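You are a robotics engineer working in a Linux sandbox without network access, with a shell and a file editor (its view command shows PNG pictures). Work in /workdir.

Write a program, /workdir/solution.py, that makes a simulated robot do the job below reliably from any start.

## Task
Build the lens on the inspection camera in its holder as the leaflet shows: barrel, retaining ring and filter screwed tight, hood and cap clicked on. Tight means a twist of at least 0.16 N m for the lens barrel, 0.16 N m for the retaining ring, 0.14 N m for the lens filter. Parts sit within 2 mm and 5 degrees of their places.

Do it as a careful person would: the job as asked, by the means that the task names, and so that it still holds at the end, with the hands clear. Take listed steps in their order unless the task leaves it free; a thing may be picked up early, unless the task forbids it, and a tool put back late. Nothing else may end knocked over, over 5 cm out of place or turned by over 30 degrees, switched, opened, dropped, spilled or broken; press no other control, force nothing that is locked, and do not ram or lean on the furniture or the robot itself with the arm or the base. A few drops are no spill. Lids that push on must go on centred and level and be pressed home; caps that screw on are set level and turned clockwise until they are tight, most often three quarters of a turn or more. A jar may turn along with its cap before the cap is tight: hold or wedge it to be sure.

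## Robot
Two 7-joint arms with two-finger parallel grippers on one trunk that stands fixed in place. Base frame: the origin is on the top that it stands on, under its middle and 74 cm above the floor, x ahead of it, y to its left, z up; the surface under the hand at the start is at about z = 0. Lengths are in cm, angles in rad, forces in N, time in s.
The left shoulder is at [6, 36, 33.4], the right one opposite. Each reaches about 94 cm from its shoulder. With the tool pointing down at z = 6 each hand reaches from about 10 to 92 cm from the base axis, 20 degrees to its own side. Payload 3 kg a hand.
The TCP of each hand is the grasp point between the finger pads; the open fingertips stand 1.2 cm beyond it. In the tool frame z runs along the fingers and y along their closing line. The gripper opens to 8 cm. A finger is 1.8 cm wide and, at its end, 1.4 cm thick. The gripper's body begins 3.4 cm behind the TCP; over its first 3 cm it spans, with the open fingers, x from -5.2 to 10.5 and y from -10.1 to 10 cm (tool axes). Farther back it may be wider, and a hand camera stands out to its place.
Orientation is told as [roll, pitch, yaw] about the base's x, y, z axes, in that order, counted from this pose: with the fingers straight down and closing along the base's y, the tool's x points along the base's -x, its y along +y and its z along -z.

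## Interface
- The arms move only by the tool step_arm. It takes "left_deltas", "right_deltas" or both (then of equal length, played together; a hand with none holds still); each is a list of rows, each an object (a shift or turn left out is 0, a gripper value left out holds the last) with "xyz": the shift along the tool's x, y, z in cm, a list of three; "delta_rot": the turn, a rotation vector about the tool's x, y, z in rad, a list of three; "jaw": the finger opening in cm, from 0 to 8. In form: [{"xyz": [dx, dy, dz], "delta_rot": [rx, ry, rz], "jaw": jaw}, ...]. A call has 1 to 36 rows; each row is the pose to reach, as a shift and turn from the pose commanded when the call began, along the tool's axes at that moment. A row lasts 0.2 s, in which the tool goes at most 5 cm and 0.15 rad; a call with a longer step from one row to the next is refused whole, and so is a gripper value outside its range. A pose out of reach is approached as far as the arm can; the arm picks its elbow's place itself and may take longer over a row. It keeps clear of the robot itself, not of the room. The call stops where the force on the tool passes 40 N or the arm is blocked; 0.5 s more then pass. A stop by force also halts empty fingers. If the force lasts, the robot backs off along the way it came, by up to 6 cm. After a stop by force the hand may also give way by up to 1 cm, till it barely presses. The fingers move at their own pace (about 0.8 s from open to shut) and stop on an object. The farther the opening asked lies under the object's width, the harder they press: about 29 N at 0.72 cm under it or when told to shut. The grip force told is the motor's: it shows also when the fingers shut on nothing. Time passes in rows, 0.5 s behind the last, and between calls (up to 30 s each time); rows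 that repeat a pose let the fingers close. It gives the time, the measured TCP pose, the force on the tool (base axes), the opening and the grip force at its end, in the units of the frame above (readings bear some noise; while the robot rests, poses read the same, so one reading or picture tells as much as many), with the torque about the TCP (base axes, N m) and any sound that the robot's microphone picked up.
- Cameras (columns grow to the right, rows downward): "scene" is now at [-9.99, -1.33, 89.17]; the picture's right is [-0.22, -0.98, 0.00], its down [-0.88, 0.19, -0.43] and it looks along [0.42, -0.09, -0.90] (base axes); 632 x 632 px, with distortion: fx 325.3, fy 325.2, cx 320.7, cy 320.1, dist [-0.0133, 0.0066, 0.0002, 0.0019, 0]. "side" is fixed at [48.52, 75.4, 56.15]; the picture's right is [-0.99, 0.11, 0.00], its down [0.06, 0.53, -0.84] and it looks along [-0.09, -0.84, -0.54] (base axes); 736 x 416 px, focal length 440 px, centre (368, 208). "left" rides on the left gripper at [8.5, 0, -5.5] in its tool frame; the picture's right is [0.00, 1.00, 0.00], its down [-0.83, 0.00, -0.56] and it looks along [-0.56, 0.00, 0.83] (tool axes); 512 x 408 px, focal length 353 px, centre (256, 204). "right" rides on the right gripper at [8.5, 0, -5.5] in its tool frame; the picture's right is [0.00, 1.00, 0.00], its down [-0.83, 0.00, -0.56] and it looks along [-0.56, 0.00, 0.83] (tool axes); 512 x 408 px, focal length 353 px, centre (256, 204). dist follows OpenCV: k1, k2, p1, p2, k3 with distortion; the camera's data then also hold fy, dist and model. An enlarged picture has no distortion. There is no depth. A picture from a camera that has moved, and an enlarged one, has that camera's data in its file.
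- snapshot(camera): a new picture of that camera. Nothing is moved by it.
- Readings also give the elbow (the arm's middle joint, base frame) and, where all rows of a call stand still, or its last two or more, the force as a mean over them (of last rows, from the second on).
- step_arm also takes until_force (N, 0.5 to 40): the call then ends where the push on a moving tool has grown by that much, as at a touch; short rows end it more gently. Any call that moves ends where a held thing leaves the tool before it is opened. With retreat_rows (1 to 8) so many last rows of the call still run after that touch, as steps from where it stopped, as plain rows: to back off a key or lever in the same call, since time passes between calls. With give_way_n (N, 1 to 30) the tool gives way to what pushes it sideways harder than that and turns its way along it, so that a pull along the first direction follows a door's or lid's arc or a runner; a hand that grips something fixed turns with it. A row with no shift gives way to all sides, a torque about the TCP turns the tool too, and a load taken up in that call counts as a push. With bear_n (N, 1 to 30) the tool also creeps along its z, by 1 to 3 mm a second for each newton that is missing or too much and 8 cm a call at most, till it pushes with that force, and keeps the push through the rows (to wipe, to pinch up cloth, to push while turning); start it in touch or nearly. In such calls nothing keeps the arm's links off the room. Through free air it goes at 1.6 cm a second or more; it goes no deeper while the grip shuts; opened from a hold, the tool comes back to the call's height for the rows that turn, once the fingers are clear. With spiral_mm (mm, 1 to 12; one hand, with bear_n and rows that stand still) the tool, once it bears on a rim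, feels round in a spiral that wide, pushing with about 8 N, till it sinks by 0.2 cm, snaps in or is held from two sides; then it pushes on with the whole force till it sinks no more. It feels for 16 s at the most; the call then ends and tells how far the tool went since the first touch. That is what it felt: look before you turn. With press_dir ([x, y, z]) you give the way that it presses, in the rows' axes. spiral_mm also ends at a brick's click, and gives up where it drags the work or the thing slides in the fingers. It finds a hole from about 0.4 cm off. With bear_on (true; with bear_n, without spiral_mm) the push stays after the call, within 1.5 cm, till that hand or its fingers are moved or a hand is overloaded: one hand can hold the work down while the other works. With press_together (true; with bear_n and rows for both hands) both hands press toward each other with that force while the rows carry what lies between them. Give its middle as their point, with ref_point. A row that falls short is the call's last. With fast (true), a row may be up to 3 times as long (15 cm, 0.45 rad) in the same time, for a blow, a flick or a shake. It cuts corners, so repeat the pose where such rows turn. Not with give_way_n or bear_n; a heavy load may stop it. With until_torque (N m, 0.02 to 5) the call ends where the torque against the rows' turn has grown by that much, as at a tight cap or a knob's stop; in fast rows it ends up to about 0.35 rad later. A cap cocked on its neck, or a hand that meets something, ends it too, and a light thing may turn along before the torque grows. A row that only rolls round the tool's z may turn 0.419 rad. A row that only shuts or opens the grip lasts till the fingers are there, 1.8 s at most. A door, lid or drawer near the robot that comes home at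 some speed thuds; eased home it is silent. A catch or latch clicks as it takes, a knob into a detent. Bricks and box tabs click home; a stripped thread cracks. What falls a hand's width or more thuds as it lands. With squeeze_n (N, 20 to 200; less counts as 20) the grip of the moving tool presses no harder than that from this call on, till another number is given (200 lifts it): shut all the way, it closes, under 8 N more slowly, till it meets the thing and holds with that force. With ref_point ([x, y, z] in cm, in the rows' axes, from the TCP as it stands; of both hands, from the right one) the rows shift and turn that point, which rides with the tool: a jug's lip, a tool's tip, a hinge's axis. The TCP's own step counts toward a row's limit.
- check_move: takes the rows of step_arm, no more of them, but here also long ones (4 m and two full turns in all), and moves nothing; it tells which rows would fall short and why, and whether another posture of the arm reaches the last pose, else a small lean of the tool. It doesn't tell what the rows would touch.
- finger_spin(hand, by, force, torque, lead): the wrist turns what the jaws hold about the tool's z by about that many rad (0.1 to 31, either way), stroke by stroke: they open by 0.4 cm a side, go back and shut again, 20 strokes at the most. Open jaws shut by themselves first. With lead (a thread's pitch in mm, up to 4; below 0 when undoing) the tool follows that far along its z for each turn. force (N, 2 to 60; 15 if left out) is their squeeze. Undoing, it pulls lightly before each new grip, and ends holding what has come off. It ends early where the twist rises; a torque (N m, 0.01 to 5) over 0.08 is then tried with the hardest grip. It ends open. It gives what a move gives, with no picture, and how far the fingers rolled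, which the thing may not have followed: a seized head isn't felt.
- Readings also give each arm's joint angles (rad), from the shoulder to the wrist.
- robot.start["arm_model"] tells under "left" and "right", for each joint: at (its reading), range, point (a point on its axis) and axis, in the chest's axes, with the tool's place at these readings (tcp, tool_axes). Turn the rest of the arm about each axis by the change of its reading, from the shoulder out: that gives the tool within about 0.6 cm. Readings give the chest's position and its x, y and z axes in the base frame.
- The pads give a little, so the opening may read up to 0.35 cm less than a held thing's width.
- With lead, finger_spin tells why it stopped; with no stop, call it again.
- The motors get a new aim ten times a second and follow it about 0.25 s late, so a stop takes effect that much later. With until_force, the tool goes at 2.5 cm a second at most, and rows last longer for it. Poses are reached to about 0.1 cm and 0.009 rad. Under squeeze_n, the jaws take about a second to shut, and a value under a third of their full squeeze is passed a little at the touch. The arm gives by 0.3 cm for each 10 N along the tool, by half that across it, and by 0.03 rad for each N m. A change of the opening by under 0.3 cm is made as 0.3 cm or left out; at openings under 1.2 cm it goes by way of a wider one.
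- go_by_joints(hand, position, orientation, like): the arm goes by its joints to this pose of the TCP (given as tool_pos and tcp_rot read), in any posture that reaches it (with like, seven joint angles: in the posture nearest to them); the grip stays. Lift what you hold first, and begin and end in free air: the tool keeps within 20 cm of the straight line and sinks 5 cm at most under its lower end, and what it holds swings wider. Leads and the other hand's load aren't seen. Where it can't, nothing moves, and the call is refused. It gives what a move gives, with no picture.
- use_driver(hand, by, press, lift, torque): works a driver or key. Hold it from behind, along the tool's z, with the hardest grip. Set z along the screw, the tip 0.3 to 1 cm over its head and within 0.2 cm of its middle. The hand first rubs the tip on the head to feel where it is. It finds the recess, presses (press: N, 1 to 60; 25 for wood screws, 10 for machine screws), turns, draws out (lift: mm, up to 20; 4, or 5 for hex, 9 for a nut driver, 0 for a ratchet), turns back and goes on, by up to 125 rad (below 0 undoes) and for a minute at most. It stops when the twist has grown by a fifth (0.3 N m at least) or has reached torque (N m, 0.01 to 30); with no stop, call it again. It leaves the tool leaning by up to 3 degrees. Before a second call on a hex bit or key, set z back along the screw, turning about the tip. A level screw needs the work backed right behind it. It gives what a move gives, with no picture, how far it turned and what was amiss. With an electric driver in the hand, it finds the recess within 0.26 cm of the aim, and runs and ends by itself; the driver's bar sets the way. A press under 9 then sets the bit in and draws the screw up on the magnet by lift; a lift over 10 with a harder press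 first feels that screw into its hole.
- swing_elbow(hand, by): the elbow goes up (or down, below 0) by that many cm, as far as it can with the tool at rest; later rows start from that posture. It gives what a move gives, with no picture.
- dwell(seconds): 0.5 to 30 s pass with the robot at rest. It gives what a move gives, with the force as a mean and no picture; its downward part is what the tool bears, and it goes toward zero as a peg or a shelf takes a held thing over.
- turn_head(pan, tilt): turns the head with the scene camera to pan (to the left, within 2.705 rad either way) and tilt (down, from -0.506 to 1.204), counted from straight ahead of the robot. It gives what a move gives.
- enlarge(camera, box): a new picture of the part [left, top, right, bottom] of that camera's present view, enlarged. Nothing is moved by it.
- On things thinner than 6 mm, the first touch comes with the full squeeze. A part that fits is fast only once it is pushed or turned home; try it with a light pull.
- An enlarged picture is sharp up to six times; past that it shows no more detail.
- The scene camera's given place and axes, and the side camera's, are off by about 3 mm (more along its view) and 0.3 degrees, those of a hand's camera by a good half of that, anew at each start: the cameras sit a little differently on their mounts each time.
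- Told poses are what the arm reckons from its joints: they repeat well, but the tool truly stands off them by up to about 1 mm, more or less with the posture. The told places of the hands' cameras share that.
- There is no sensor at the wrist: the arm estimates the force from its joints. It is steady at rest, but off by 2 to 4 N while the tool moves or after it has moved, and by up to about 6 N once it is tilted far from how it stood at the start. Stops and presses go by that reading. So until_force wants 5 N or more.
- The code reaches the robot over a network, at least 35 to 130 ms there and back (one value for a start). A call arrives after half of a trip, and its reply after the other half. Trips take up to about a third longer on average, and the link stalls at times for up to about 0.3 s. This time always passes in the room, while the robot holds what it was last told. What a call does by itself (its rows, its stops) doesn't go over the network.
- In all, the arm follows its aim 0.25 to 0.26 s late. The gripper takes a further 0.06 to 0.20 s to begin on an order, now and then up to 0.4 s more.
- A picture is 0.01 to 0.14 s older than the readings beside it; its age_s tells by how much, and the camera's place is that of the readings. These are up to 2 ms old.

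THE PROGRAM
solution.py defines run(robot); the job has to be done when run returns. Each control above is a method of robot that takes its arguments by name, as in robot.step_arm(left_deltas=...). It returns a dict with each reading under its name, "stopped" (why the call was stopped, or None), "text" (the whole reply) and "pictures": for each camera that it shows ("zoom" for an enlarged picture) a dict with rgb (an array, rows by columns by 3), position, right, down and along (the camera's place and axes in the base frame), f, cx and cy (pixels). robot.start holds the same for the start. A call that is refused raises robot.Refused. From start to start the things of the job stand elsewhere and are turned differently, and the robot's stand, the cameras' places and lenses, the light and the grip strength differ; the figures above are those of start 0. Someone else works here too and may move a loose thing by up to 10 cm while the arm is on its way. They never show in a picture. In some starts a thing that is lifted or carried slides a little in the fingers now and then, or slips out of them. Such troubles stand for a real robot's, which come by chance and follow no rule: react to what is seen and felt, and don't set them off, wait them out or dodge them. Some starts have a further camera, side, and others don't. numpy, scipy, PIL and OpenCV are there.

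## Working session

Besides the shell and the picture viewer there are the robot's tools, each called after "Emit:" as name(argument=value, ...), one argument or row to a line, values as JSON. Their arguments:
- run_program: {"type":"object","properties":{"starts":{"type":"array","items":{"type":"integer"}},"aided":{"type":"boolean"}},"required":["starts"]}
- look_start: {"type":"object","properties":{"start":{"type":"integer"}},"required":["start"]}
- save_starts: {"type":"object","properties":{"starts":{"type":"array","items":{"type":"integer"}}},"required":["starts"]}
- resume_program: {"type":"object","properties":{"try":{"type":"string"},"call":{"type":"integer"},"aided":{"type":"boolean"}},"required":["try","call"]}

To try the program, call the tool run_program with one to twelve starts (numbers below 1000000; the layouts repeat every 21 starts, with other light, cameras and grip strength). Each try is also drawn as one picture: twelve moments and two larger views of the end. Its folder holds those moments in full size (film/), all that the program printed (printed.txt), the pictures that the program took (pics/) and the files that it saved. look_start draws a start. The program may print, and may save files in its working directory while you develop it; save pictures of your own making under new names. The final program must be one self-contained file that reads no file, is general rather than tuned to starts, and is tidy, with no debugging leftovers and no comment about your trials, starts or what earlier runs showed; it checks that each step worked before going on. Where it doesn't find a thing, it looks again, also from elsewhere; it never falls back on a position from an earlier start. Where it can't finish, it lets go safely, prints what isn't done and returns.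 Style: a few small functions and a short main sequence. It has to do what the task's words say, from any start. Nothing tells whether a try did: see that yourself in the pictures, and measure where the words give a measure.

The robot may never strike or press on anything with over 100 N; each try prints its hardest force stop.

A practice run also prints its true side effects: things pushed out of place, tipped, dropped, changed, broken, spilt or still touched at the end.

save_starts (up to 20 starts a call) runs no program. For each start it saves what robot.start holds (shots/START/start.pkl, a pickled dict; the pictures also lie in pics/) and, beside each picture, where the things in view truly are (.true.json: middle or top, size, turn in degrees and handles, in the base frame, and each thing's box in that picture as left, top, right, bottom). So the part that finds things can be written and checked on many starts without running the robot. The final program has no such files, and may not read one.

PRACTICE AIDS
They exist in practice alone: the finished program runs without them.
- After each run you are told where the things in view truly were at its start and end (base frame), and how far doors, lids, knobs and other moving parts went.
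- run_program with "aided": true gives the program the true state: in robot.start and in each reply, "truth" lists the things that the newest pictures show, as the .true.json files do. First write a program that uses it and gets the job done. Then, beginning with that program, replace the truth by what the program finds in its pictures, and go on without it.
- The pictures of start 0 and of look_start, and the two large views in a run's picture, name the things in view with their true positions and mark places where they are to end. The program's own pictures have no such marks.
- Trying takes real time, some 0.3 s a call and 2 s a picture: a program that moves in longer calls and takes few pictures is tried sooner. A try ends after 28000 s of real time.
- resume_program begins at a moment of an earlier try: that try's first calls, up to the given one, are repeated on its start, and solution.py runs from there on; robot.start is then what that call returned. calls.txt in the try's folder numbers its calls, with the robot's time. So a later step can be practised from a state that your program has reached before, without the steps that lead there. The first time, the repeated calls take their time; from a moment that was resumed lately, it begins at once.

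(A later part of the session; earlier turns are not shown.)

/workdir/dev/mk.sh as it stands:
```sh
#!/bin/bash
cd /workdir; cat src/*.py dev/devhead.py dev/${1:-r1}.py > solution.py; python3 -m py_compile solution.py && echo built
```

```bash
cd /workdir && cat src/f_plan.py
```

```text
# ---------------------------------------------------------------- planning

FREE_POSTURES = ((-0.2, 0, 2.8, 0, 0.55, 0), (-0.3, 0, 2.3, 0, 1.15, 0))     # from the second joint on; the hand is low, or high


def part_balls(part):
    rims = np.repeat([[part.radius, z] for z in (0, part.height / 2, part.height)], 8, 0)
    return np.column_stack([part.foot + revolve(part, rims, np.arange(24) * math.tau / 8), np.zeros(24)])


def standing(part):
    return part.axis[2] > 0.7


def end_grasps(part):
    """Yields the tool's poses on a part that rests on an end, each with how awkward it is."""
    up = part.axis * np.sign(part.axis[2])
    base, frame = part.middle - part.height / 2 * up, aligning(UP, up)
    for yaw, tilt in np.radians(grid(range(0, 360, 10), (0, -32, -25, -18, -10, 10, 20, 33, 42, 48, 52, 57))):
        R = frame @ tool_axes(yaw, tilt)
        if abs(R[2, 1]) < 0.2:
            tips = max(part.grip - 0.15 * (tilt != 0), 0.25) if standing(part) else 0.25
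            under_palm = part.height - (PALM - 0.6 - part.radius * abs(math.sin(tilt))) / math.cos(tilt)
            height = max(tips + TIP * math.cos(tilt) + 0.9 * abs(math.sin(tilt)), under_palm)
            back = 0.5 * (tilt > 0.7) * heading(yaw)        # so the pads' lowest corners meet the part's middle
            awkward = (3 + 2 * abs(tilt)) * (tilt != 0) if standing(part) else 2 + 3 * (deg(-30) < tilt < deg(50))
            yield (base + frame @ (height * UP + back), R), awkward
            if tilt == 0 and base[2] + height - TIP < TRAY_RIM < base[2] + part.height - 0.2:
                yield (base * [1, 1, 0] + (TRAY_RIM + TIP + 0.05) * UP, tool_axes(yaw)), awkward + 3.5


def side_grasps(part):
    """The same for a part that lies on its side."""
    level, hand = tool_axes(math.atan2(part.axis[1], part.axis[0])), hand_balls(8)[:, :3]
    for end, lean, roll, skew in np.radians(grid((0, 180), (-30, -15, 0, 15, 30, 45, 52), (0, -18, 18), (0, -25, 25))):
        R = turn(skew * UP) @ turn(roll * part.axis) @ turn(-lean * np.cross(part.axis, UP)) @ turn(end * UP) @ level
        if part.tall:                                       # a leaning palm has to clear the end
            places = [2.5, part.height / 2, part.height - 2] if abs(lean) < 0.3 else [part.height - 2 if lean > 0 else 2]
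        else:
            places = [] if skew else [part.shoulder / 2]
        for along in places:
            p = part.foot + along * part.axis - abs(roll) * 1.5 * R[:, 2]
            stays_down = ((p + hand @ R.T - part.foot) @ part.axis).min() < 1 if part.tall else lean < 0.5
            awkward = 2.95 + (part.height - along) / 4 - 2 * lean + 4 * abs(roll) + 4 * abs(skew) + 2 * stays_down
            yield (p, R), awkward
            if not part.tall:
                yield (p + 0.7 * UP, R), awkward + 2


def grasps(part):
    """A grasp's awkwardness is 0 if it can build the part in, and under 2.5 if it can turn it toward standing."""
    return end_grasps(part) if abs(part.axis[2]) > 0.7 else side_grasps(part)


def setting(arm, place, R):
    """The pose with these axes that sets the load on the place, and how far it falls where the hand cannot get so low."""
    pose = arm.bringing(arm.load.resting(place, R @ arm.load.axis).foot, R)
    balls = placed(hand_balls(arm.load.jaw), [pose])[0]
    fall = max(0, place[2] + 0.1 - min(balls[:, 2] - balls[:, 3]))
    return raised(pose, fall), fall


def attitudes(arm):
    """The tool's axes that leave the load standing, or tipping onto its foot; else lying, or upside down."""
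    load = arm.load
    axes = [turn([0, lean, 0]) @ UP for lean in np.radians([0] if load.tall else [0, 20, -20, 35, -35])]
    holds = [arm.righted(tool_axes(0), axis) for axis in (*axes, load.lying(0), load.lying(math.pi), -UP)]
    return [R for R in holds if R[2, 2] < 0 and setting(arm, np.zeros(3), R)[1] < (0.2 if load.tall else 0.9)]


def withdrawn(pose, by=6):
    """The pose drawn back along the fingers, from where the hand's camera looks at the grasp's place."""
    return raised((pose[0] - by * pose[1][:, 2], pose[1]), by / 4)


class Planner:
    """Finds grasps, places and paths at which the whole arm is clear of the bench and the other arm."""

    def __init__(self, bench, arms):
        self.bench, self.arms = bench, arms
        self.whim = 0                       # grows with each failed try, and varies the choices

    def hand_room(self, load, poses, jaw, but=(), above=0.12):
        balls = np.r_[hand_balls(jaw), part_balls(load)] if load else hand_balls(jaw)
        return self.bench.clearance(placed(balls, poses), but, above)

    def link_room(self, arm, postures):
        other, balls = self.arms[arm is self.arms[0]], arm.link_balls(postures)
        hand = np.array([(0, 0, -1, 5.5), (0, 7, -6, 5), (0, -7, -6, 5), (8, 0, -7, 4.5), (-3, 0, -7, 4)])
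        others = np.r_[other.link_balls(other.read("joint angles")[None])[0], placed(hand, [other.aim])[0]]
        own = np.hstack([balls, placed(hand, arm.poses(postures))])[:, :, None]
        between = np.linalg.norm(own[..., :3] - others[:, :3], axis=-1) - own[..., 3] - others[:, 3]
        return np.minimum(self.bench.clearance(balls), between.min((1, 2)) - 2)

    def postures(self, arm, path):
        """The postures at the path's start from which the arm's links stay clear along it."""
        return [along[0] for along in arm.postures(path) if self.link_room(arm, along).min() > 0]

    def ladder(self, arm, posture, jaw):
        """Ever higher postures over this one; farther out, or with a straighter wrist, where that is needed."""
        rungs = [posture]
        straighter, fixed, ahead, outward = grid([0, 1], [ELBOW, WRIST], [0, 1], range(0, 12, 2)).T
        for rise in (3, 4, 5, 7, 10):
            seeds = np.tile(rungs[-1], (len(fixed), 1))
            seeds[:, WRIST + 1] *= 1 - 0.7 * straighter
            _, _, (p, *_), R = arm.chain(seeds)
            shifts = outward[:, None] * np.where(ahead[:, None], heading(0), heading(arm.bearing(p)))
            higher = arm.solve(p + rise * UP + shifts, R, seeds, fixed)
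            solved = np.isfinite(higher[:, 0])
            if solved.any():
                room = np.minimum(self.hand_room(arm.load, arm.poses(higher[solved]), jaw), self.link_room(arm, higher[solved]))
                rungs.append(higher[solved][np.argmax(np.minimum(room, 1.8) - (outward / 20 + straighter / 2)[solved])])
        return rungs[1:]

    def route(self, arm, goal, jaw, height):
        """The postures of a short, clear way to this one, or None. Only near its ends may it be tight or under that height."""
        start = arm.read("joint angles")
        ends = arm.poses(np.array([start, goal]))
        tight, links = self.hand_room(arm.load, ends, jaw), min(0, self.link_room(arm, start[None])[0] - 0.3)
        nodes = [start, goal, *arm.trail, *self.ladder(arm, start, jaw), *self.ladder(arm, goal, jaw)]
        nodes += [np.r_[-arm.side * arm.bearing(p) + aside, rest] for p, _ in ends for aside in (0, -0.5, 0.5) for rest in FREE_POSTURES]

        def clear(a, b):
            postures = divided([nodes[a], nodes[b]], 0.05)
            poses = arm.poses(postures)
            off = np.array([[np.linalg.norm(p - end) for end, _ in ends] for p, _ in poses])
            needed = np.minimum(1.5, (tight + 0.05 * off).min(1)) - 0.15
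            room = self.hand_room(arm.load, poses, jaw, above=np.minimum(height, 1 + off.min(1, keepdims=True) / 4))
            return (room > needed).all() and self.link_room(arm, postures).min() > links

        queue, reached = [(0, 0, [1])], set()
        while queue:
            _, length, way = heapq.heappop(queue)
            if way[0] not in reached and (len(way) == 1 or clear(*way[:2])):
                if way[0] == 0:
                    return [nodes[k] for k in way]
                reached.add(way[0])
                for k, node in enumerate(nodes):
                    longer = length + 0.2 + np.linalg.norm(node - nodes[way[0]])
                    heapq.heappush(queue, (longer + np.linalg.norm(node - start), longer, [k, *way]))
        return None

    def picks(self, part, arms, last_used=None):
        """Ways to take the part, the best first, as (arm, pose, jaw, awkwardness)."""
        centred, awkward = zip(*grasps(part))
        awkward = np.add(awkward, self.bench.is_propped(part))
        choices, width = [], 2 * part.radius
        for jaw, aside, fuss in ((part.jaw, 0, 0), (width + 0.7, 0, 0.7), (8, 3.65 - part.radius, 2), (8, part.radius - 3.65, 2)):
            poses = [(p + aside * R[:, 1], R) for p, R in centred]
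            rooms = np.min([self.hand_room(None, [raised(pose, by) for pose in poses], opening, [part])
                            for by, opening in ((0, width), (0, jaw), (2.5, jaw), (5, jaw))], 0)
            for arm, (pose, room, extra) in itertools.product(arms, zip(poses, rooms, awkward)):
                wrist = np.linalg.norm(pose[0] - 21 * pose[1][:, 2] - arm.shoulder)
                if room > 0.03 and 14 < wrist < 78:
                    cost = extra + fuss + 2.5 * max(0, 0.9 - room) + 2 * (room < 0.15) + abs(arm.twist(*pose)) / 5
                    cost += wrist / 40 + (wrist < 33) + 0.2 * (arm is not last_used)
                    cost += self.whim / 3 * math.cos(yaw_of(pose[1]) - 2.4 * self.whim)
                    choices.append((cost, (arm, pose, jaw, extra)))
        return [choice for _, choice in sorted(choices, key=lambda choice: choice[0])]

    def places(self, arm):
        """Free places on the bench at which this arm can take its load from above, the nearest first."""
        places = self.bench.floor(grid(np.arange(10, 60, 2.0), np.arange(-56, 57, 2.0), [0]))
        room = np.min([block.distance(places + 0.5 * UP) for block in self.bench.obstacles()], 0) - arm.load.radius
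        space = np.min([block.distance(places + 6 * UP) for block in self.bench.furniture()], 0)
        reach = np.linalg.norm((places - arm.shoulder)[:, :2], axis=1)
        good = (room > 1.2) & (space > 6) & (29 < reach) & (reach < 62)
        good &= np.linalg.norm((places - self.bench.mount.foot)[:, :2], axis=1) > 15
        cost = np.linalg.norm(places - arm.aim[0], axis=1) / 10 - np.minimum(room, 4.5) - np.minimum(places[:, 0], 24) / 5
        cost += self.whim * np.cos(places[:, 1] / 3 + 2.4 * self.whim)
        return places[good][np.argsort(cost[good])]

    def within_reach(self, part, arms=None, awkward=math.inf, among=150):
        """Whether the part can be taken with a grasp less awkward than that."""
        poses = [(arm, pose) for arm, pose, _, extra in self.picks(part, arms or self.arms) if extra < awkward]
        return any(self.postures(arm, [withdrawn(pose), pose]) for arm, pose in poses[:among])

    def will_be_barred(self, part):
        """Whether the part can be taken now, but not when its turn has come."""
        later = copy.copy(self.bench)
        later.built = later.parts[:later.parts.index(part)]
        return not Planner(later, self.arms).within_reach(part) and self.within_reach(part)

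    def rests(self, arm):
        """Yields places for the load where it is better to take, each with the pose that sets it down there."""
        for axes, place in itertools.product(attitudes(arm), self.places(arm)[:120]):
            for twist in np.radians([0, -30, 30, -60, 60, -90, 90, -120, 120, -150, 150, 180]):
                R = turn(UP * (arm.bearing(place) + arm.side * twist - yaw_of(axes))) @ axes
                part, (pose, _) = arm.load.resting(place, arm.load.settled(R @ arm.load.axis)), setting(arm, place, R)
                rooms = (self.hand_room(load, [raised(pose, by), withdrawn(pose)], part.jaw) for load, by in ((None, 0.1), (arm.load, 0.6)))
                if all(room.min() > 0.6 for room in rooms) and self.postures(arm, [pose]):
                    if self.within_reach(part, [arm], 0.1 if standing(part) else 2.5, 30):
                        yield part, pose
                    elif standing(part):
                        break
```

```bash
cd /workdir && cat src/g_job.py; cat dev/devhead.py dev/r1.py dev/r2.py
```

```text
# ---------------------------------------------------------------- the job

VIEWPOINTS = ((27, 11, 0, 0), (29, 11, 0, 20), (29, 11, 0, 42), (29, 34, 0, 42), (29, 34, 0, 20), (27, 34, 0, 0),
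              (33, 24, 80, 0))              # of each hand's camera: x, y to its own side, yaw, tilt
MOUNT_VIEWS = ((0, 0, 10), (0, 5, 3.5), (0, 0, 3), (80, 0, 3), (-80, 0, 3), (-170, 0, 3))   # twist, aside, above
PROUD = {"set": 0.0, "screw": 0.3, "click": 0.15}   # how far over its seat a part rests till it is fastened
TIGHT, TIGHT_ENOUGH = 0.3, 0.21             # N m
PITCH = 0.75                                # mm
TRIES = 8


def camera_fit(views, top):
    """The camera's error and the mount's top that best explain where each picture shows that top."""
    def misses(v):
        result = [v[:3] / 0.2, v[3:6] / 0.004]
        for picture, seen in views:
            local, corrected = (seen - picture.position) @ picture.axes, picture.corrected(v[:6])
            miss = ([*v[6:], top[2]] - corrected.position) @ corrected.axes - local
            result.append(miss @ axes_about(unit(local)) / [0.015, 0.015, 0.1])
        return np.concatenate(result)
    fit = least_squares(misses, np.r_[np.zeros(6), top[:2]], loss="soft_l1", x_scale="jac")
    log("camera", fit.x[:3], fit.x[3:6] * 1000, fit.x[6:], (fit.fun[6:].reshape(-1, 3) * [0.15, 0.15, 1]).ravel())  #dev
    return fit.x[:6], np.r_[fit.x[6:], top[2]]


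def ended_tight(stopped):
    """Whether a spin's reason for stopping tells of enough twist."""
    twist = re.search(r"([\d.]+) N m", stopped or "")
    return float(twist[1]) >= TIGHT_ENOUGH if twist else "torque asked" in (stopped or "")


class Job:
    def __init__(self, robot):
        readings = dict(robot.start)
        self.arms = [Arm(robot, name, readings) for name in ("left", "right")]
        self.bench = Bench()
        self.planner = Planner(self.bench, self.arms)
        self.active = self.arms[0]          # only one arm works at a time; the other waits aside
        self.searches = 0                   # how many have left a part unfound

    # -- getting about

    def travel(self, arm, goal, then=()):
        """Goes there if there is a clear way, and on from there; returns whether it did."""
        if goal is not arm.home:
            self.park(self.arms[arm is self.arms[0]])
            self.active = arm
        jaw = 2 * arm.load.radius if arm.load else 8
        postures = self.planner.hand_room(arm.load, [goal], jaw)[0] > 0 and self.planner.postures(arm, [goal, *then])
        if postures and not any("no clear posture" in arm.objections([pose]) for pose in (goal, *then)):
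            for height, posture in itertools.product((5, 1), postures):
                way = self.planner.route(arm, posture, jaw, height)
                if way and arm.swing(way, goal) and not (then and "short" in arm.objections(then)):
                    return True
        return False

    def park(self, *arms):
        for arm in arms or self.by_turns():
            if np.linalg.norm(arm.aim[0] - arm.home[0]) > 1 and not self.travel(arm, arm.home):
                raise Trouble(f"the {arm.name} arm has no way out")

    def by_turns(self):
        return sorted(self.arms, key=lambda arm: arm is not self.active)

    def reach_lens(self, arm, aside, high, low):
        """Goes beside the lens, in a posture from which the TCP can go down its axis between these heights."""
        for twist in np.roll([0, -30, 30, -60, 60, -90, 90], -self.planner.whim):
            R = arm.facing(arm.mount, deg(twist))
            R = arm.righted(R) if arm.load else R
            over, home = ((np.r_[arm.mount[:2], z], R) for z in (high, low))
            if self.travel(arm, (over[0] - aside * R[:, 0], R), [over, home]):
                return
        raise Trouble("the lens is out of reach")

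    # -- finding things

    def tour(self):
        """Yields the hand cameras' pictures from all over the bench, from elsewhere after a search in vain."""
        shift = np.sin(self.searches * np.array([2.4, 1.3, 4.0])) * [3, 5, 2]
        for arm in self.by_turns():
            for x, y, yaw, tilt in VIEWPOINTS:
                R = tool_axes(arm.side * deg(yaw), deg(tilt))
                if self.travel(arm, (shift + [x, arm.side * y, 38] - R @ CAMERA_PLACE, R)):
                    yield arm, arm.picture()
                else: log("no way to viewpoint", arm.name, x, y, yaw, tilt)  #dev

    def locate(self):
        """Finds the loose parts by an enlarged look at every spot; at first the mount too, and later also what has tumbled."""
        bench, sightings, looked = self.bench, [], []
        first = bench.mount.foot is None
        for part in bench.loose():
            part.astray |= part.foot is None and not first
        for arm, picture in self.tour():
            for spot in find_spots(picture):
                known = any(score > 0.5 and body(seen).distance(spot) < 0.5 for _, seen, score in sightings)
                if not known and bench.in_sight(spot, picture.position) and sum(apart(spot, s) < 2.5 for s in looked) < 2:
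                    looked.append(spot)
                    zoom = arm.picture(spot, 7.5)
                    for part in bench.loose() + [bench.mount] * first:
                        sightings += [(part, *guess) for guess in bench.guesses(part, spot, zoom, 4)]
        if first:
            mounts = [(score, seen) for part, seen, score in sightings if part is bench.mount and score > 0.1]
            if not mounts:
                self.searches += 1
                raise Trouble("the camera is not to be seen")
            bench.mount = replace(max(mounts, key=lambda found: found[0])[1], patch=None)
        bench.assign(sightings)
        self.searches += any(part.foot is None for part in bench.loose())
        log("located", len(looked), [p.name for p in bench.loose() if p.foot is None], [(p.name, p.middle, p.axis, round(max(s for q, _, s in sightings if q is p), 2)) for p in bench.loose() if p.astray and p.foot is not None])  #dev

    def calibrate(self, arm):
        """Finds how the hand's camera truly sits, from views of the mount from all round."""
        mount, views = self.bench.mount, []
        arm.camera_error = np.zeros(6)
        for twist, aside, above in MOUNT_VIEWS:
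            R = arm.facing(mount.top, deg(twist))
            if self.travel(arm, (mount.top + above * UP - aside * R[:, 0], R)):
                picture = arm.picture(mount.middle, 4)
                seen, fit = recognise([mount], picture, grid(span(1, 0.1), span(1, 0.1), [0]), rise=0.2)
                note(picture, seen, "mount", fit)  #dev
                if fit > 0.15:
                    views.append((picture, seen.top))
        if len(views) < 3:
            raise Trouble("the camera's mount is not to be seen")
        arm.camera_error, arm.mount = camera_fit(views, mount.top)
        mount.foot = arm.mount - mount.height * UP

    def survey(self):
        self.park()
        self.bench.learn([picture for _, picture in self.tour()])
        self.bench.mount = replace(MOUNT)
        self.locate()
        for arm in self.by_turns():
            self.calibrate(arm)

    # -- handling a part

    def inspect(self, arm, part, pose):
        """Measures a loose part from close by; returns the pose of the grasp moved along with it."""
        picture = arm.picture(part.middle, max(part.radius, part.height / 2) + 2)
        lying = abs(part.axis[2]) < 0.7
        guesses = [part.turned(turn(yaw * UP) @ part.axis) for yaw in span(0.15 * lying, 0.05)]
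        seen, fit = recognise(guesses, picture, grid(span(1, 0.1), span(1, 0.1), [0]), part, lean=0.03 * lying)
        if part.astray:
            seen, fit = best_of((seen, fit * 0.8 ** self.bench.is_propped(part)), *self.bench.guesses(part, part.middle, picture, 1.5))
        note(picture, seen, "inspect", fit, seen.foot - part.foot, seen.axis)  #dev
        swung, alike = turn(np.cross(part.axis, seen.axis) * UP), part.axis @ seen.axis > math.cos(deg(15))
        pose = seen.middle + swung @ (pose[0] - part.middle), swung @ pose[1]
        part.move_to(seen if fit > 0.2 else None)
        if part.foot is None or not alike:
            raise Trouble(f"the {part.name} is not as it was")
        return pose

    def take(self, part):
        """Lifts the part; returns the arm and how awkward its grasp is."""
        for arm, pose, jaw, awkward in self.planner.picks(part, self.arms, self.active)[:150]:
            if self.travel(arm, withdrawn(pose), [raised(pose, 3), pose]):
                break
        else:
            if self.planner.whim % 3 == 2:
                part.move_to(None)
                self.searches += 1
            raise Trouble(f"the {part.name} is out of reach")
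        log("take", part.name, arm.name, "twist", arm.twist(*pose), "z", pose[1][:, 2], "jaw", jaw, "awkward", awkward, pose[0])  #dev
        arm.grip(8)
        pose = self.inspect(arm, part, pose)
        above = part.middle[2] + part.depth + 2.8 - pose[0][2]
        arm.go([raised(pose, above)], jaw=jaw)
        pose = self.inspect(arm, part, pose)
        arm.follow([raised(pose, above), pose], step=0.6, until_force=10)
        log("  down", arm.pose()[0] - pose[0])  #dev
        seen = replace(part)
        part.move_to(None)
        if np.linalg.norm(arm.pose()[0] - pose[0]) > 0.45:
            raise Trouble(f"something bars the way to the {part.name}")
        arm.grasp(seen)
        arm.rise(2.5)
        return arm, awkward

    def examine(self, arm):
        """Measures how the load sits in the fingers, in which it may have slid."""
        if not arm.holds():
            raise Trouble(f"the {arm.load.name} has slipped out")
        part, R = arm.carried(), arm.pose()[1]
        picture = arm.picture(part.middle, max(part.radius, part.height / 2) + 1.7)
        seen, fit = recognise([part], picture, grid(span(0.3, 0.1), span(0.1, 0.1), [0]) @ R.T, part, rise=0.03, lean=0.03)
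        guesses = [part.turned(turn(R[:, 1] * lean) @ part.axis) for lean in span(0.5, 0.1)]
        free = recognise(guesses, picture, grid(span(1.2, 0.1), [0], span(1.2, 0.1)) @ R.T, rise=0.15, lean=0.06)
        slid, better = best_of(polish(*free, picture), polish(seen, fit, picture))
        note(picture, seen, "held", fit, R.T @ (seen.foot - part.foot), np.degrees(R.T @ (seen.axis - part.axis)), "| free", better, R.T @ (slid.foot - part.foot), np.degrees(R.T @ (slid.axis - part.axis)), "gap", arm.read("finger_gap"))  #dev
        if max(fit, better) > 0.2:
            arm.hold(slid if better > 1.25 * fit else seen)

    def put_down(self, arm):
        """Sets the load down at a free place."""
        part = self.bench.named(arm.load.name)
        self.examine(arm)
        for rest, pose in itertools.islice(self.planner.rests(arm), 20):
            if self.travel(arm, raised(pose, 2), [pose, withdrawn(pose)]):
                break
        else:
            raise Trouble(f"there is no room to set the {part.name} down")
        axis = pose[1] @ arm.load.axis
        self.examine(arm)
        pose, fall = setting(arm, self.bench.floor(rest.middle), arm.righted(pose[1], axis))
        log("put down", arm.twist(*pose), pose[1][:, 2], pose[0], "axis", axis, "fall", fall)  #dev
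        arm.go([raised(pose, 1)], step=0.5, until_force=12)
        arm.follow([raised(pose, -0.15 * (fall == 0))], step=0.15, until_force=6)
        log("  set", arm.pose()[0] - pose[0])  #dev
        if arm.pose()[0][2] > pose[0][2] + 0.7:
            raise Trouble(f"something is in the way of the {part.name}")
        part.move_to(rest)
        arm.release(part.jaw)
        arm.go([withdrawn(arm.aim)], step=1.5)

    def fetch(self, part):
        """Takes the part standing and from above, setting it down on the way if that needs a new grasp."""
        for _ in range(6):
            arm, awkward = self.take(part)
            if not awkward:
                return arm
            self.put_down(arm)
        raise Trouble(f"the {part.name} cannot be taken from above")

    def make_room(self, part):
        """Moves what the lens would bar once it is taller, and what bars the way to this part."""
        others = [other for other in self.bench.loose() if other is not part and other.foot is not None]
        for other in others:
            if self.bench.near_lens(other, 16) and self.planner.will_be_barred(other):
                self.put_down(self.take(other)[0])
        for other in sorted(others, key=lambda other: apart(other.middle, part.middle)):
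            if apart(other.middle, part.middle) < 10 and not self.planner.within_reach(part) and self.planner.within_reach(other):
                self.put_down(self.take(other)[0])

    # -- building

    def in_place(self, arm, part, proud=0.0):
        """The part as it would sit on the lens."""
        among = [other for other in self.bench.built if other is not part]
        return replace(part, foot=np.r_[arm.mount[:2], part.seat + proud], axis=UP, patch=None, among=among)

    def find_entry(self, arm):
        """The middle of the lens's front."""
        front = self.bench.front()
        expected = self.in_place(arm, front)
        picture = arm.picture(expected.top, front.radius + 1)
        seen, fit = recognise([expected], picture, grid(span(0.5, 0.05), span(0.5, 0.05), [0]), expected, lean=0.004)
        note(picture, seen, "top", fit, seen.top - expected.top)  #dev
        if fit < 0.15:
            if self.planner.whim and front.joint == "set" and front is not self.bench.mount:
                self.bench.built.pop().move_to(None)        # not seen again: it may have been knocked off
            raise Trouble(f"the {front.name} is not to be seen on the lens")
        return np.r_[(seen.top + np.clip(expected.top - seen.top, -0.03, 0.03))[:2], self.bench.lens_height()]

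    def insert(self, arm, part):
        """Lowers the load onto the lens till it sits or the palm is down, and lets go of it."""
        below = arm.load.foot[2]
        self.reach_lens(arm, 5, self.bench.lens_height() + 1.5 + below, part.seat + below)
        self.examine(arm)
        if arm.load.foot[2] - TIP > part.shoulder - 0.2:
            raise Trouble(f"the {part.name} has slid in the fingers")
        entry = self.find_entry(arm)
        start = arm.bringing(entry + 0.25 * UP, arm.righted(arm.aim[1]))
        arm.go([raised(start, 1.2), start], step=1, until_force=12)
        arm.home_in(start)
        arm.snapped = False
        lowest = max(part.seat - 0.2, entry[2] + 0.4 - PALM - arm.load.foot[2])
        deep_enough = max(lowest, part.seat) + 0.65 * min(entry[2] - part.seat, 0.9)
        for force in (7, 9, 11):
            stopped = arm.follow([raised(arm.aim, lowest - arm.carried().foot[2])], step=0.15, until_force=force)
            log("  lowered", arm.carried().foot - [*entry[:2], part.seat], bool(stopped), arm.read("ft_force"), "gap", arm.read("finger_gap"))  #dev
            if arm.carried().foot[2] < deep_enough or not arm.holds(fully=True):
                part.move_to(part.at(np.r_[entry[:2], part.seat]))
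                return arm.release(part.jaw)
        raise Trouble(f"the {part.name} does not go in")

    def surround(self, arm, part):
        """Sets the open fingers upright round the part on the lens, as far down as the palm allows."""
        z = max(part.seat + PROUD[part.joint] / 2 + part.grip + TIP, self.bench.lens_height() + 0.4 - PALM)
        if apart(arm.aim[0], part.foot) > 1.5:
            self.reach_lens(arm, 0, max(self.bench.lens_height(), part.top[2]) + 4, z)
        arm.go([(np.r_[part.foot[:2], z], tool_axes(yaw_of(arm.aim[1])))], step=1, jaw=part.jaw, until_force=12)

    def look_at_seat(self, arm, part):
        """The part as it is seen on the lens, or None, and whether that is in its place."""
        expected, best = self.in_place(arm, part, PROUD[part.joint]), (None, 0.2)
        for rise in (0, 2, 3):
            if rise:
                arm.rise(rise, jaw=8)
            picture = arm.picture(expected.middle, max(part.radius, part.height / 2) + 1.5)
            shifts = grid(span(0.3, 0.1), span(0.3, 0.1), np.arange(0, 1.5, 0.1))
            seen, fit = recognise([expected], picture, shifts, expected, rise=0.1, lean=0.04)
            aside = np.linalg.norm(np.cross(seen.middle - expected.middle, unit(seen.middle - picture.position)))
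            note(picture, seen, "seat", fit, seen.foot - expected.foot, np.degrees(seen.axis[:2]), "aside", aside)  #dev
            if fit > 0.2 and aside < 0.28 and seen.axis[2] > math.cos(deg(6)):
                return seen, True
            best = best_of(best, (seen, fit))
        return best[0], False

    def screw(self, arm, part):
        """Turns the part clockwise till it is tight; undoes it again if it jams early or never bites."""
        rolled = 0
        for torque in (TIGHT, TIGHT, TIGHT, TIGHT_ENOUGH, TIGHT_ENOUGH):
            self.surround(arm, part)
            reply = arm.spin(by=13, torque=torque, lead=PITCH)
            rolled += reply["fingers rolled"]
            if ended_tight(reply["stopped"]):
                if rolled > 9:
                    return True
                break
        arm.spin(by=-31, lead=-PITCH)
        return False

    def click(self, arm, part):
        """Presses the part with the fingertips on its rim till it snaps."""
        for force, swing in ((28, 0), (36, 1), (36, -2)):
            arm.go([(part.top + (TIP + 0.7) * UP, arm.aim[1])], step=1)
            arm.go([(arm.aim[0], turn(swing * UP) @ arm.aim[1])], jaw=part.width - 1.5)
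            arm.grip(part.width - 1.5)
            arm.follow([raised(arm.aim, -2.2)], step=0.08, until_force=force)
            log("  press", arm.pose()[0] - part.top - TIP * UP, arm.read("ft_force"), arm.snapped)  #dev
            arm.follow([(part.top + (TIP + 0.7) * UP, arm.aim[1])], step=0.5)
            if arm.snapped:
                return True
        return False

    def build_next(self):
        """Builds the next part in. One that is nowhere on the bench may have dropped onto the lens."""
        part = self.bench.loose()[0]
        if part.foot is None:
            self.locate()
        if part.foot is None:
            part.move_to(self.in_place(self.active, part))
        if not self.bench.near_lens(part, 1):
            self.make_room(part)
            self.insert(self.fetch(part), part)
        arm = self.active
        self.surround(arm, part)
        seen, sits = self.look_at_seat(arm, part)
        if sits and (part.joint == "set" or (self.screw if part.joint == "screw" else self.click)(arm, part)):
            self.bench.built.append(part)
            return
        if seen:
            arm.grip(part.jaw)
            self.surround(arm, part)
        part.move_to(None)
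        if seen:
            arm.grasp(seen)
        raise Trouble(f"the {part.name} did not go home")

    # -- after each step

    def clear_off(self):
        """Lifts the working hand clear of the lens or the bench, and empties it."""
        arm, bench = self.active, self.bench
        at_lens = bench.mount.foot is not None and apart(arm.aim[0], bench.mount.foot) < 4
        if arm.load and not arm.holds(fully=at_lens):       # there the fingers may have shut on the barrel
            part = bench.named(arm.load.name)
            part.move_to(self.in_place(arm, part) if bench.near_lens(arm.carried(), 0.5) else None)
            arm.load = None
        if not arm.load and arm.read("grasp_force") > 5:
            arm.grip(min(arm.read("finger_gap") + 1.2, 8))
        lowest = min(arm.aim[0][2] - TIP, arm.carried().lowest if arm.load else math.inf)
        free = max(part.top[2] for part in (bench.mount, *bench.parts) if bench.near_lens(part, 1)) + 2.3 if at_lens else 4.5
        if lowest < free - 0.3:
            arm.follow([raised(arm.aim, free - lowest)], step=1.5)
        if arm.load:
            self.put_down(arm)

    def persist(self, step):
        """Tries a step till it works."""
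        for self.planner.whim in range(TRIES):
            try:
                self.clear_off()
                return step()
            except Trouble as trouble:
                reason = trouble
                log("TROUBLE", self.active.robot.n, trouble)  #dev
        raise reason


def run(robot):
    job = Job(robot)
    try:
        job.persist(job.survey)
        while job.bench.loose():
            job.persist(job.build_next)
    except Trouble as trouble:
        print(f"Not built in, as {trouble}: {', '.join(part.name for part in job.bench.loose())}.")
    try:
        job.persist(job.park)
    except Trouble as trouble:
        print(f"The hands are not back at rest, as {trouble}.")


import pickle, time, os
np.set_printoptions(precision=2, suppress=True, linewidth=200)
LOG = open('log.txt', 'w')
def log(*a):
    a = [round(float(v), 2) if isinstance(v, (float, np.floating)) else v for v in a]
    print(*a, file=LOG, flush=True)
    if a[0] in ('TROUBLE', 'located', 'put down', 'FAULT'): print(*a, flush=True)
def plain(p): return {k: getattr(p, k) for k in ('position', 'axes', 'f', 'centre', 'rgb')}
NOTES = []; TRUTH = [{}]
def note(picture, seen, what, *a):
    log(f"  [{len(NOTES)}]", what, seen.name, *a, *(["| true", t['centre'][:2], t['foot_top_z'], t['tilt'], "seen", seen.middle[:2], seen.foot[2]] if (t := TRUTH[0].get(seen.name)) else []))
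    d = plain(picture); d['rgb'] = cv2.imencode('.png', d['rgb'])[1]
    NOTES.append((what, seen.name, seen.foot, seen.axis, [(p.name, p.foot) for p in seen.among], d, a[0]))
class Counted:
    def __init__(s, robot): s.r = robot; s.start = robot.start; s.n = 0; s.last = {}; s.clock = 0
    def __getattr__(s, k):
        f = getattr(s.r, k)
        if not callable(f) or k == 'Refused': return f
        def g(**a):
            r = f(**a); s.n += 1
            for line_ in r['text'].split('\n'):
                if any(w in line_.lower() for w in ('sound', 'heard', 'click', 'thud', 'crack')): log('   ~', s.n, line_[:200])
            if r.get('stopped'): log('   !', s.n, k, r["stopped"].replace("; the commanded pose now lies on the row's line, as far along as the tool got", "").replace("the force on the tool changed by as much as was asked", "touch")[:200])
            if k == 'enlarge' and 'truth' in r: s.truth = {t['name']: t for t in r['truth']}; TRUTH[0] = s.truth
            s.last = r; s.clock = r.get('clock', s.clock); return r
        return g
def save_state(job, robot, tag):
    b = job.bench
    st = dict(n=robot.n, model=robot.start['arm_model'], chest=robot.start['chest position'], parts=[(p.foot, p.axis) for p in b.parts], mount=b.mount.foot, built=len(b.built),
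              trays=[(t.middle, t.axes, t.half, t.rounding) for t in b.trays], leaflet=[(t.middle, t.axes, t.half, t.rounding) for t in b.leaflet], limits=b.limits,
              arms=[(a.camera_error, a.mount, a.offsets, a.aim, a.load and (a.load.name, a.load.foot, a.load.axis)) for a in job.arms], readings={k: v for k, v in job.arms[0].readings.items() if k.startswith(('left_', 'right_'))},
              active=job.active and job.active.name)
    pickle.dump(st, open(f'state_{tag}.pkl', 'wb')); log('STATE', tag, 'call', robot.n, 'clock', robot.clock)
def load_state(robot, f):
    st = pickle.load(open(f, 'rb')); robot.n = st['n']
    robot.start = {'arm_model': st['model'], 'chest position': st['chest'], **st['readings'], **{k: v for k, v in robot.start.items() if k.startswith(('left_', 'right_'))}}
    job = Job(robot); b = job.bench
    for p, (f_, a) in zip(b.parts, st['parts']): p.foot, p.axis = f_, a
    b.mount.foot, b.mount.axis, b.mount.patch = st['mount'], UP, None; b.built = b.parts[:st['built']]; b.trays = [Block(*t) for t in st['trays']]; b.leaflet = [Block(*t) for t in st['leaflet']]; b.limits = st['limits']
    for a, (e, m, o, aim, load) in zip(job.arms, st['arms']):
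        a.camera_error, a.mount, a.offsets, a.aim = e, m, o, aim
        if load: a.load = [p for p in b.parts if p.name == load[0]][0].at(*load[1:])
        if a.name == st['active']: job.active = a
    return job


def run(robot):
    robot = Counted(robot); t0 = time.time()
    job = load_state(robot, '/workdir/dev/state.pkl') if robot.start['clock'] > 1 else Job(robot)
    try:
        if job.bench.mount.foot is None:
            job.persist(job.survey); save_state(job, robot, 0)
        while job.bench.loose():
            job.persist(job.build_next); save_state(job, robot, len(job.bench.built))
    except Trouble as trouble:
        print("GAVE UP", trouble)
    finally:
        save_state(job, robot, 'end')
        pickle.dump(NOTES, open('notes.pkl', 'wb'))
    job.persist(job.park)
    print("END calls", robot.n, "real", round(time.time() - t0), "cpu", round(time.process_time()))


def tumble(job, name, how):
    """practice only: leaves a part lying, upside down or on a tray's rim"""
    b = job.bench; part = b.named(name); log('FAULT', name, how)
    if how == 'rim':
        arm, awk = job.take(part)
        spots = [t.middle + t.axes @ (np.array([k * 4, way * (t.half[1] + off), 0]) if t.half[0] > t.half[1] else np.array([way * (t.half[0] + off), k * 4, 0])) for t in b.trays for k in (0, 1, -1, 2, -2) for way in (1, -1) for off in [0.6 if part.radius < 2 else -2.1]]
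        for s in spots:
            if min(apart(s, p.middle) for p in b.loose() if p.foot is not None) > 8 and apart(s, b.mount.foot) > 15:
                if job.travel(arm, arm.bringing(s * [1, 1, 0] + 3.5 * UP, arm.righted(arm.facing(s)))): break
        arm.go([raised(arm.aim, -1.7)]); part.move_to(part.at(s * [1, 1, 0] + UP)); arm.release(8); arm.rise(5)
        return
    job.inspect = lambda arm, part, pose: pose; job.examine = lambda arm: None
    try:
        part.move_to(part.turned(-UP))
        for _ in range(4):
            job.put_down(job.take(part)[0])
            if standing(part) or how == 'lying' and abs(part.axis[2]) < 0.7: break
    finally:
        del job.inspect, job.examine


FAULTS = [('rear lens cell', 'over'), ('short spacer', 'lying'), ('third lens cell', 'rim'), ('lens filter', 'over'), ('lens hood', 'lying'), ('dust cap', 'over'), ('retaining ring', 'rim'), ('focus ring', 'lying')]


def run(robot):
    robot = Counted(robot); t0 = time.time()
    job = load_state(robot, '/workdir/dev/state.pkl') if robot.start['clock'] > 1 else Job(robot)
    try:
        if job.bench.mount.foot is None:
            job.persist(job.survey); save_state(job, robot, 0)
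            for name, how in FAULTS:
                try: job.clear_off(); tumble(job, name, how)
                except Trouble as t: log('FAULT', 'failed', t)
            job.clear_off(); save_state(job, robot, 'tumbled')
        places = {name: job.bench.named(name).foot for name, _ in FAULTS}
        for name, _ in FAULTS: job.bench.named(name).move_to(None)
        job.locate(); save_state(job, robot, 'located')
        while job.bench.loose():
            job.persist(job.build_next); save_state(job, robot, len(job.bench.built))
    except Trouble as trouble:
        print("GAVE UP", trouble)
    finally:
        save_state(job, robot, 'end')
        pickle.dump(NOTES, open('notes.pkl', 'wb'))
    job.persist(job.park)
    print("END calls", robot.n, "real", round(time.time() - t0), "cpu", round(time.process_time()))
```

```bash
cd /workdir && cp -r src old/src_v5 && dev/mk.sh r1 && ls dev
```

```text
built
cal0.py
data.py
dbg.py
devhead.py
e1.py
e10.py
e11.py
e2.py
e3.py
e4.py
e5.py
e6.py
e7.py
e8.py
e9.py
fake.py
fit0.py
lay.pkl
lay.py
lib0.py
mk.sh
mkD.py
mont.py
notes.py
off.py
off2.py
orth0.py
r1.py
r2.py
refit.py
sect.py
shape0.py
shape1.py
showD.py
state.pkl
state_barrel.pkl
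t1.py
t10.py
t11.py
t12.py
t13.py
t14.py
t15.py
t16.py
t17.py
t18.py
t19.py
t2.py
t20.py
t21.py
t22.py
t23.py
t24.py
t3.py
t4.py
t5.py
t6.py
t7.py
t8.py
t9.py
truth.pkl
util.py
zooms.pkl
```

Emit:
run_program(
  starts=[21,23],
  aided=true,
)

```text
start 21: the program ran to its end; ended at 2499 s after 1440 calls; force stops 0; side effects: none; picture: runs/041_start21/film.png
truly, at the start (base frame, cm): rear lens cell middle [48.9, 31.8, 0.7], turned 146.0 degrees; short spacer middle [45.3, -12.6, 0.6], turned -172.0 degrees; second lens cell middle [9.9, -10.2, 0.8], turned -55.0 degrees; aperture stop middle [38.8, -8.2, 0.7], turned -129.0 degrees; third lens cell middle [19.1, -12.1, 0.7], turned -47.0 degrees; long spacer middle [13.6, 6.1, 0.9], turned 151.0 degrees; front lens cell middle [28.0, 22.9, 1.6], turned 147.0 degrees; iris ring middle [18.1, -42.0, 0.7], turned -3.0 degrees; scale ring middle [25.5, -50.3, 1.4], turned -52.0 degrees; focus ring middle [39.0, -23.7, 2.6], turned 153.0 degrees; lens barrel middle [36.6, -46.7, 3.0], turned -155.0 degrees; retaining ring middle [17.7, -22.2, 1.0], turned -25.0 degrees; lens filter middle [29.7, -58.9, 0.7], turned -177.0 degrees; lens hood middle [48.9, -39.8, 1.3], turned 0.0 degrees; dust cap middle [32.4, 4.8, 1.5], turned 18.0 degrees; leaflet middle [60.5, -11.2, 13.3], turned -92.0 degrees
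truly, at the end (base frame, cm): rear lens cell middle [30.8, -12.8, 5.5], turned 41.0 degrees; short spacer middle [30.8, -12.7, 6.4], turned -146.0 degrees; second lens cell middle [30.8, -12.7, 7.4], turned -140.0 degrees; aperture stop middle [30.8, -12.7, 8.4], turned -152.0 degrees; third lens cell middle [30.8, -12.7, 9.4], turned -55.0 degrees; long spacer middle [30.8, -12.7, 10.6], turned 169.0 degrees; front lens cell middle [30.8, -12.7, 11.9], turned 121.0 degrees; iris ring middle [30.8, -12.8, 6.0], turned -11.0 degrees; scale ring middle [31.9, -47.5, 1.4], turned -36.0 degrees; focus ring middle [39.1, -23.6, 2.6], turned 153.0 degrees; lens barrel middle [30.8, -12.8, 8.5], turned -104.0 degrees; retaining ring middle [17.7, -22.2, 1.0], turned -25.0 degrees; lens filter middle [29.7, -58.9, 0.7], turned -177.0 degrees; lens hood middle [48.9, -39.8, 1.3], turned 0.0 degrees; dust cap middle [32.4, 4.8, 1.5], turned 18.0 degrees; leaflet middle [60.5, -11.2, 13.3], turned -92.0 degrees
located 41 [] []
TROUBLE 209 the left arm was stopped: stopped (left hand): the held thing left the tool; the commanded pose is now the measured one
located 46 [] [('rear lens cell', array([50.55, 24.08,  0.7 ]), array([0., 0., 1.]), np.float64(0.8))]
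TROUBLE 322 the left arm was stopped: stopped (left hand): the held thing left the tool; the commanded pose is now the measured one
located 47 [] [('rear lens cell', array([50.39, 23.7 ,  0.7 ]), array([0., 0., 1.]), np.float64(0.8))]
TROUBLE 589 the long spacer is not as it was
located 38 [] [('long spacer', array([ 8.72, 12.59,  0.9 ]), array([0., 0., 1.]), np.float64(0.71))]
put down -0.52 [ 0.71  0.15 -0.68] [ 49.88 -50.01   6.22] axis [0. 0. 1.] fall 0
put down 1.03 [-0.18  0.72 -0.67] [ 34.1  -44.46   2.76] axis [-0.  0.  1.] fall 0
TROUBLE 893 the right arm was stopped: stopped (right hand): the held thing left the tool; the commanded pose is now the measured one
located 39 [] [('scale ring', array([ 46.46, -67.65,   2.35]), array([ 0.96,  0.28, -0.  ]), np.float64(0.78))]
TROUBLE 982 the scale ring is out of reach
TROUBLE 982 the scale ring is out of reach
located 33 [] [('scale ring', array([ 27.39, -52.29,   2.87]), array([-0.  , -0.72,  0.69]), np.float64(0.68))]
TROUBLE 1070 the scale ring is not as it was
located 27 [] [('scale ring', array([ 37.97, -51.36,   3.8 ]), array([-0.  , -0.72,  0.69]), np.float64(0.67))]
TROUBLE 1157 the scale ring is not as it was
located 30 [] [('scale ring', array([ 38.55, -51.43,   3.78]), array([-0.  , -0.72,  0.69]), np.float64(0.67))]
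TROUBLE 1248 the scale ring is not as it was
located 26 [] [('scale ring', array([ 38.54, -51.47,   3.7 ]), array([-0.  , -0.72,  0.69]), np.float64(0.67))]
TROUBLE 1337 the fingers missed the scale ring
located 33 [] [('scale ring', array([ 38.56, -51.46,   3.72]), array([-0.  , -0.72,  0.69]), np.float64(0.67))]
TROUBLE 1433 the scale ring is not as it was
GAVE UP the scale ring is not as it was
END calls 1437 real 3427 cpu 1575

start 23: the program ran to its end; ended at 1856 s after 1057 calls; force stops 0; side effects: none; picture: runs/041_start23/film.png
truly, at the start (base frame, cm): rear lens cell middle [35.4, 19.1, 1.5], turned -40.0 degrees; short spacer middle [18.0, 32.8, 0.6], turned -119.0 degrees; second lens cell middle [31.0, 44.4, 1.6], turned 101.0 degrees; aperture stop middle [36.3, 32.6, 1.5], turned -73.0 degrees; third lens cell middle [29.5, 51.7, 0.7], turned 115.0 degrees; long spacer middle [50.6, 35.7, 0.9], turned 91.0 degrees; front lens cell middle [30.0, 31.6, 1.6], turned 31.0 degrees; iris ring middle [14.1, -20.8, 0.7], turned -175.0 degrees; scale ring middle [36.0, -29.9, 1.4], turned 139.0 degrees; focus ring middle [30.1, -3.6, 2.6], turned -143.0 degrees; lens barrel middle [40.6, -7.0, 3.0], turned 73.0 degrees; retaining ring middle [27.2, -12.0, 1.8], turned 178.0 degrees; lens filter middle [19.9, 6.5, 0.7], turned -123.0 degrees; lens hood middle [26.6, -31.3, 2.1], turned -84.0 degrees; dust cap middle [40.9, 8.4, 0.7], turned 107.0 degrees; leaflet middle [58.3, 1.1, 13.3], turned -96.0 degrees
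truly, at the end (base frame, cm): rear lens cell middle [30.8, 7.2, 5.5], turned -9.0 degrees; short spacer middle [30.7, 7.2, 6.4], turned 54.0 degrees; second lens cell middle [30.7, 7.2, 7.4], turned -39.0 degrees; aperture stop middle [30.7, 7.3, 8.4], turned -114.0 degrees; third lens cell middle [30.7, 7.3, 9.4], turned 5.0 degrees; long spacer middle [30.8, 7.2, 10.6], turned -35.0 degrees; front lens cell middle [30.8, 7.2, 11.9], turned -9.0 degrees; iris ring middle [30.8, 7.2, 6.0], turned -134.0 degrees; scale ring middle [30.8, 7.2, 7.3], turned 150.0 degrees; focus ring middle [30.8, 7.2, 9.7], turned -132.0 degrees; lens barrel middle [30.8, 7.2, 8.5], turned -154.0 degrees; retaining ring middle [30.8, 7.2, 12.7], turned -126.0 degrees; lens filter middle [30.8, 7.2, 13.8], turned -134.0 degrees; lens hood middle [30.8, 7.2, 15.4], turned -17.0 degrees; dust cap middle [30.8, 7.2, 16.9], turned 94.0 degrees; kit tray middle [33.5, -17.8, 0.9], turned -93.0 degrees
located 41 [] []
put down -2.08 [ 0.63  0.46 -0.63] [33.49 23.63  2.64] axis [-0. -0.  1.] fall 0
TROUBLE 389 the left arm was stopped: stopped (left hand): the held thing left the tool; the commanded pose is now the measured one
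located 43 [] [('long spacer', array([36.06, 37.85,  2.5 ]), array([-0.07,  1.  ,  0.  ]), np.float64(0.66))]
TROUBLE 491 the long spacer is not as it was
located 36 [] [('long spacer', array([47.87, 20.92,  0.9 ]), array([0., 0., 1.]), np.float64(0.62))]
put down -0.0 [ 0.17 -0.02 -0.98] [49.99 32.01  1.68] axis [0. 0. 1.] fall 0
put down 0.0 [-0.76 -0.56 -0.33] [ 36.14 -13.91   6.11] axis [-0. -0. -1.] fall 0
TROUBLE 689 the right hand did not arrive: stopped in row 3 (right hand): the arm was blocked (hand on something outside); the commanded pose is now the measured one
put down 0.0 [ 0.25  0.16 -0.96] [ 32.95 -18.74   3.27] axis [ 0.84  0.55 -0.04] fall 0
TROUBLE 702 something is in the way of the lens barrel
put down -0.55 [ 0.15  0.25 -0.96] [ 31.37 -23.14   3.32] axis [ 0.52  0.86 -0.04] fall 0
TROUBLE 714 something is in the way of the lens barrel
put down -0.0 [ 0.02  0.02 -1.  ] [ 34.65 -13.12   3.74] axis [ 0.77  0.64 -0.04] fall 0
put down -2.09 [ 0.89  0.03 -0.46] [ 35.98 -11.99   7.08] axis [-0. -0.  1.] fall 0
put down 0.0 [-0.09  0.14 -0.99] [33.96 -9.96  2.74] axis [ 0. -0.  1.] fall 0
END calls 1050 real 2917 cpu 661
```

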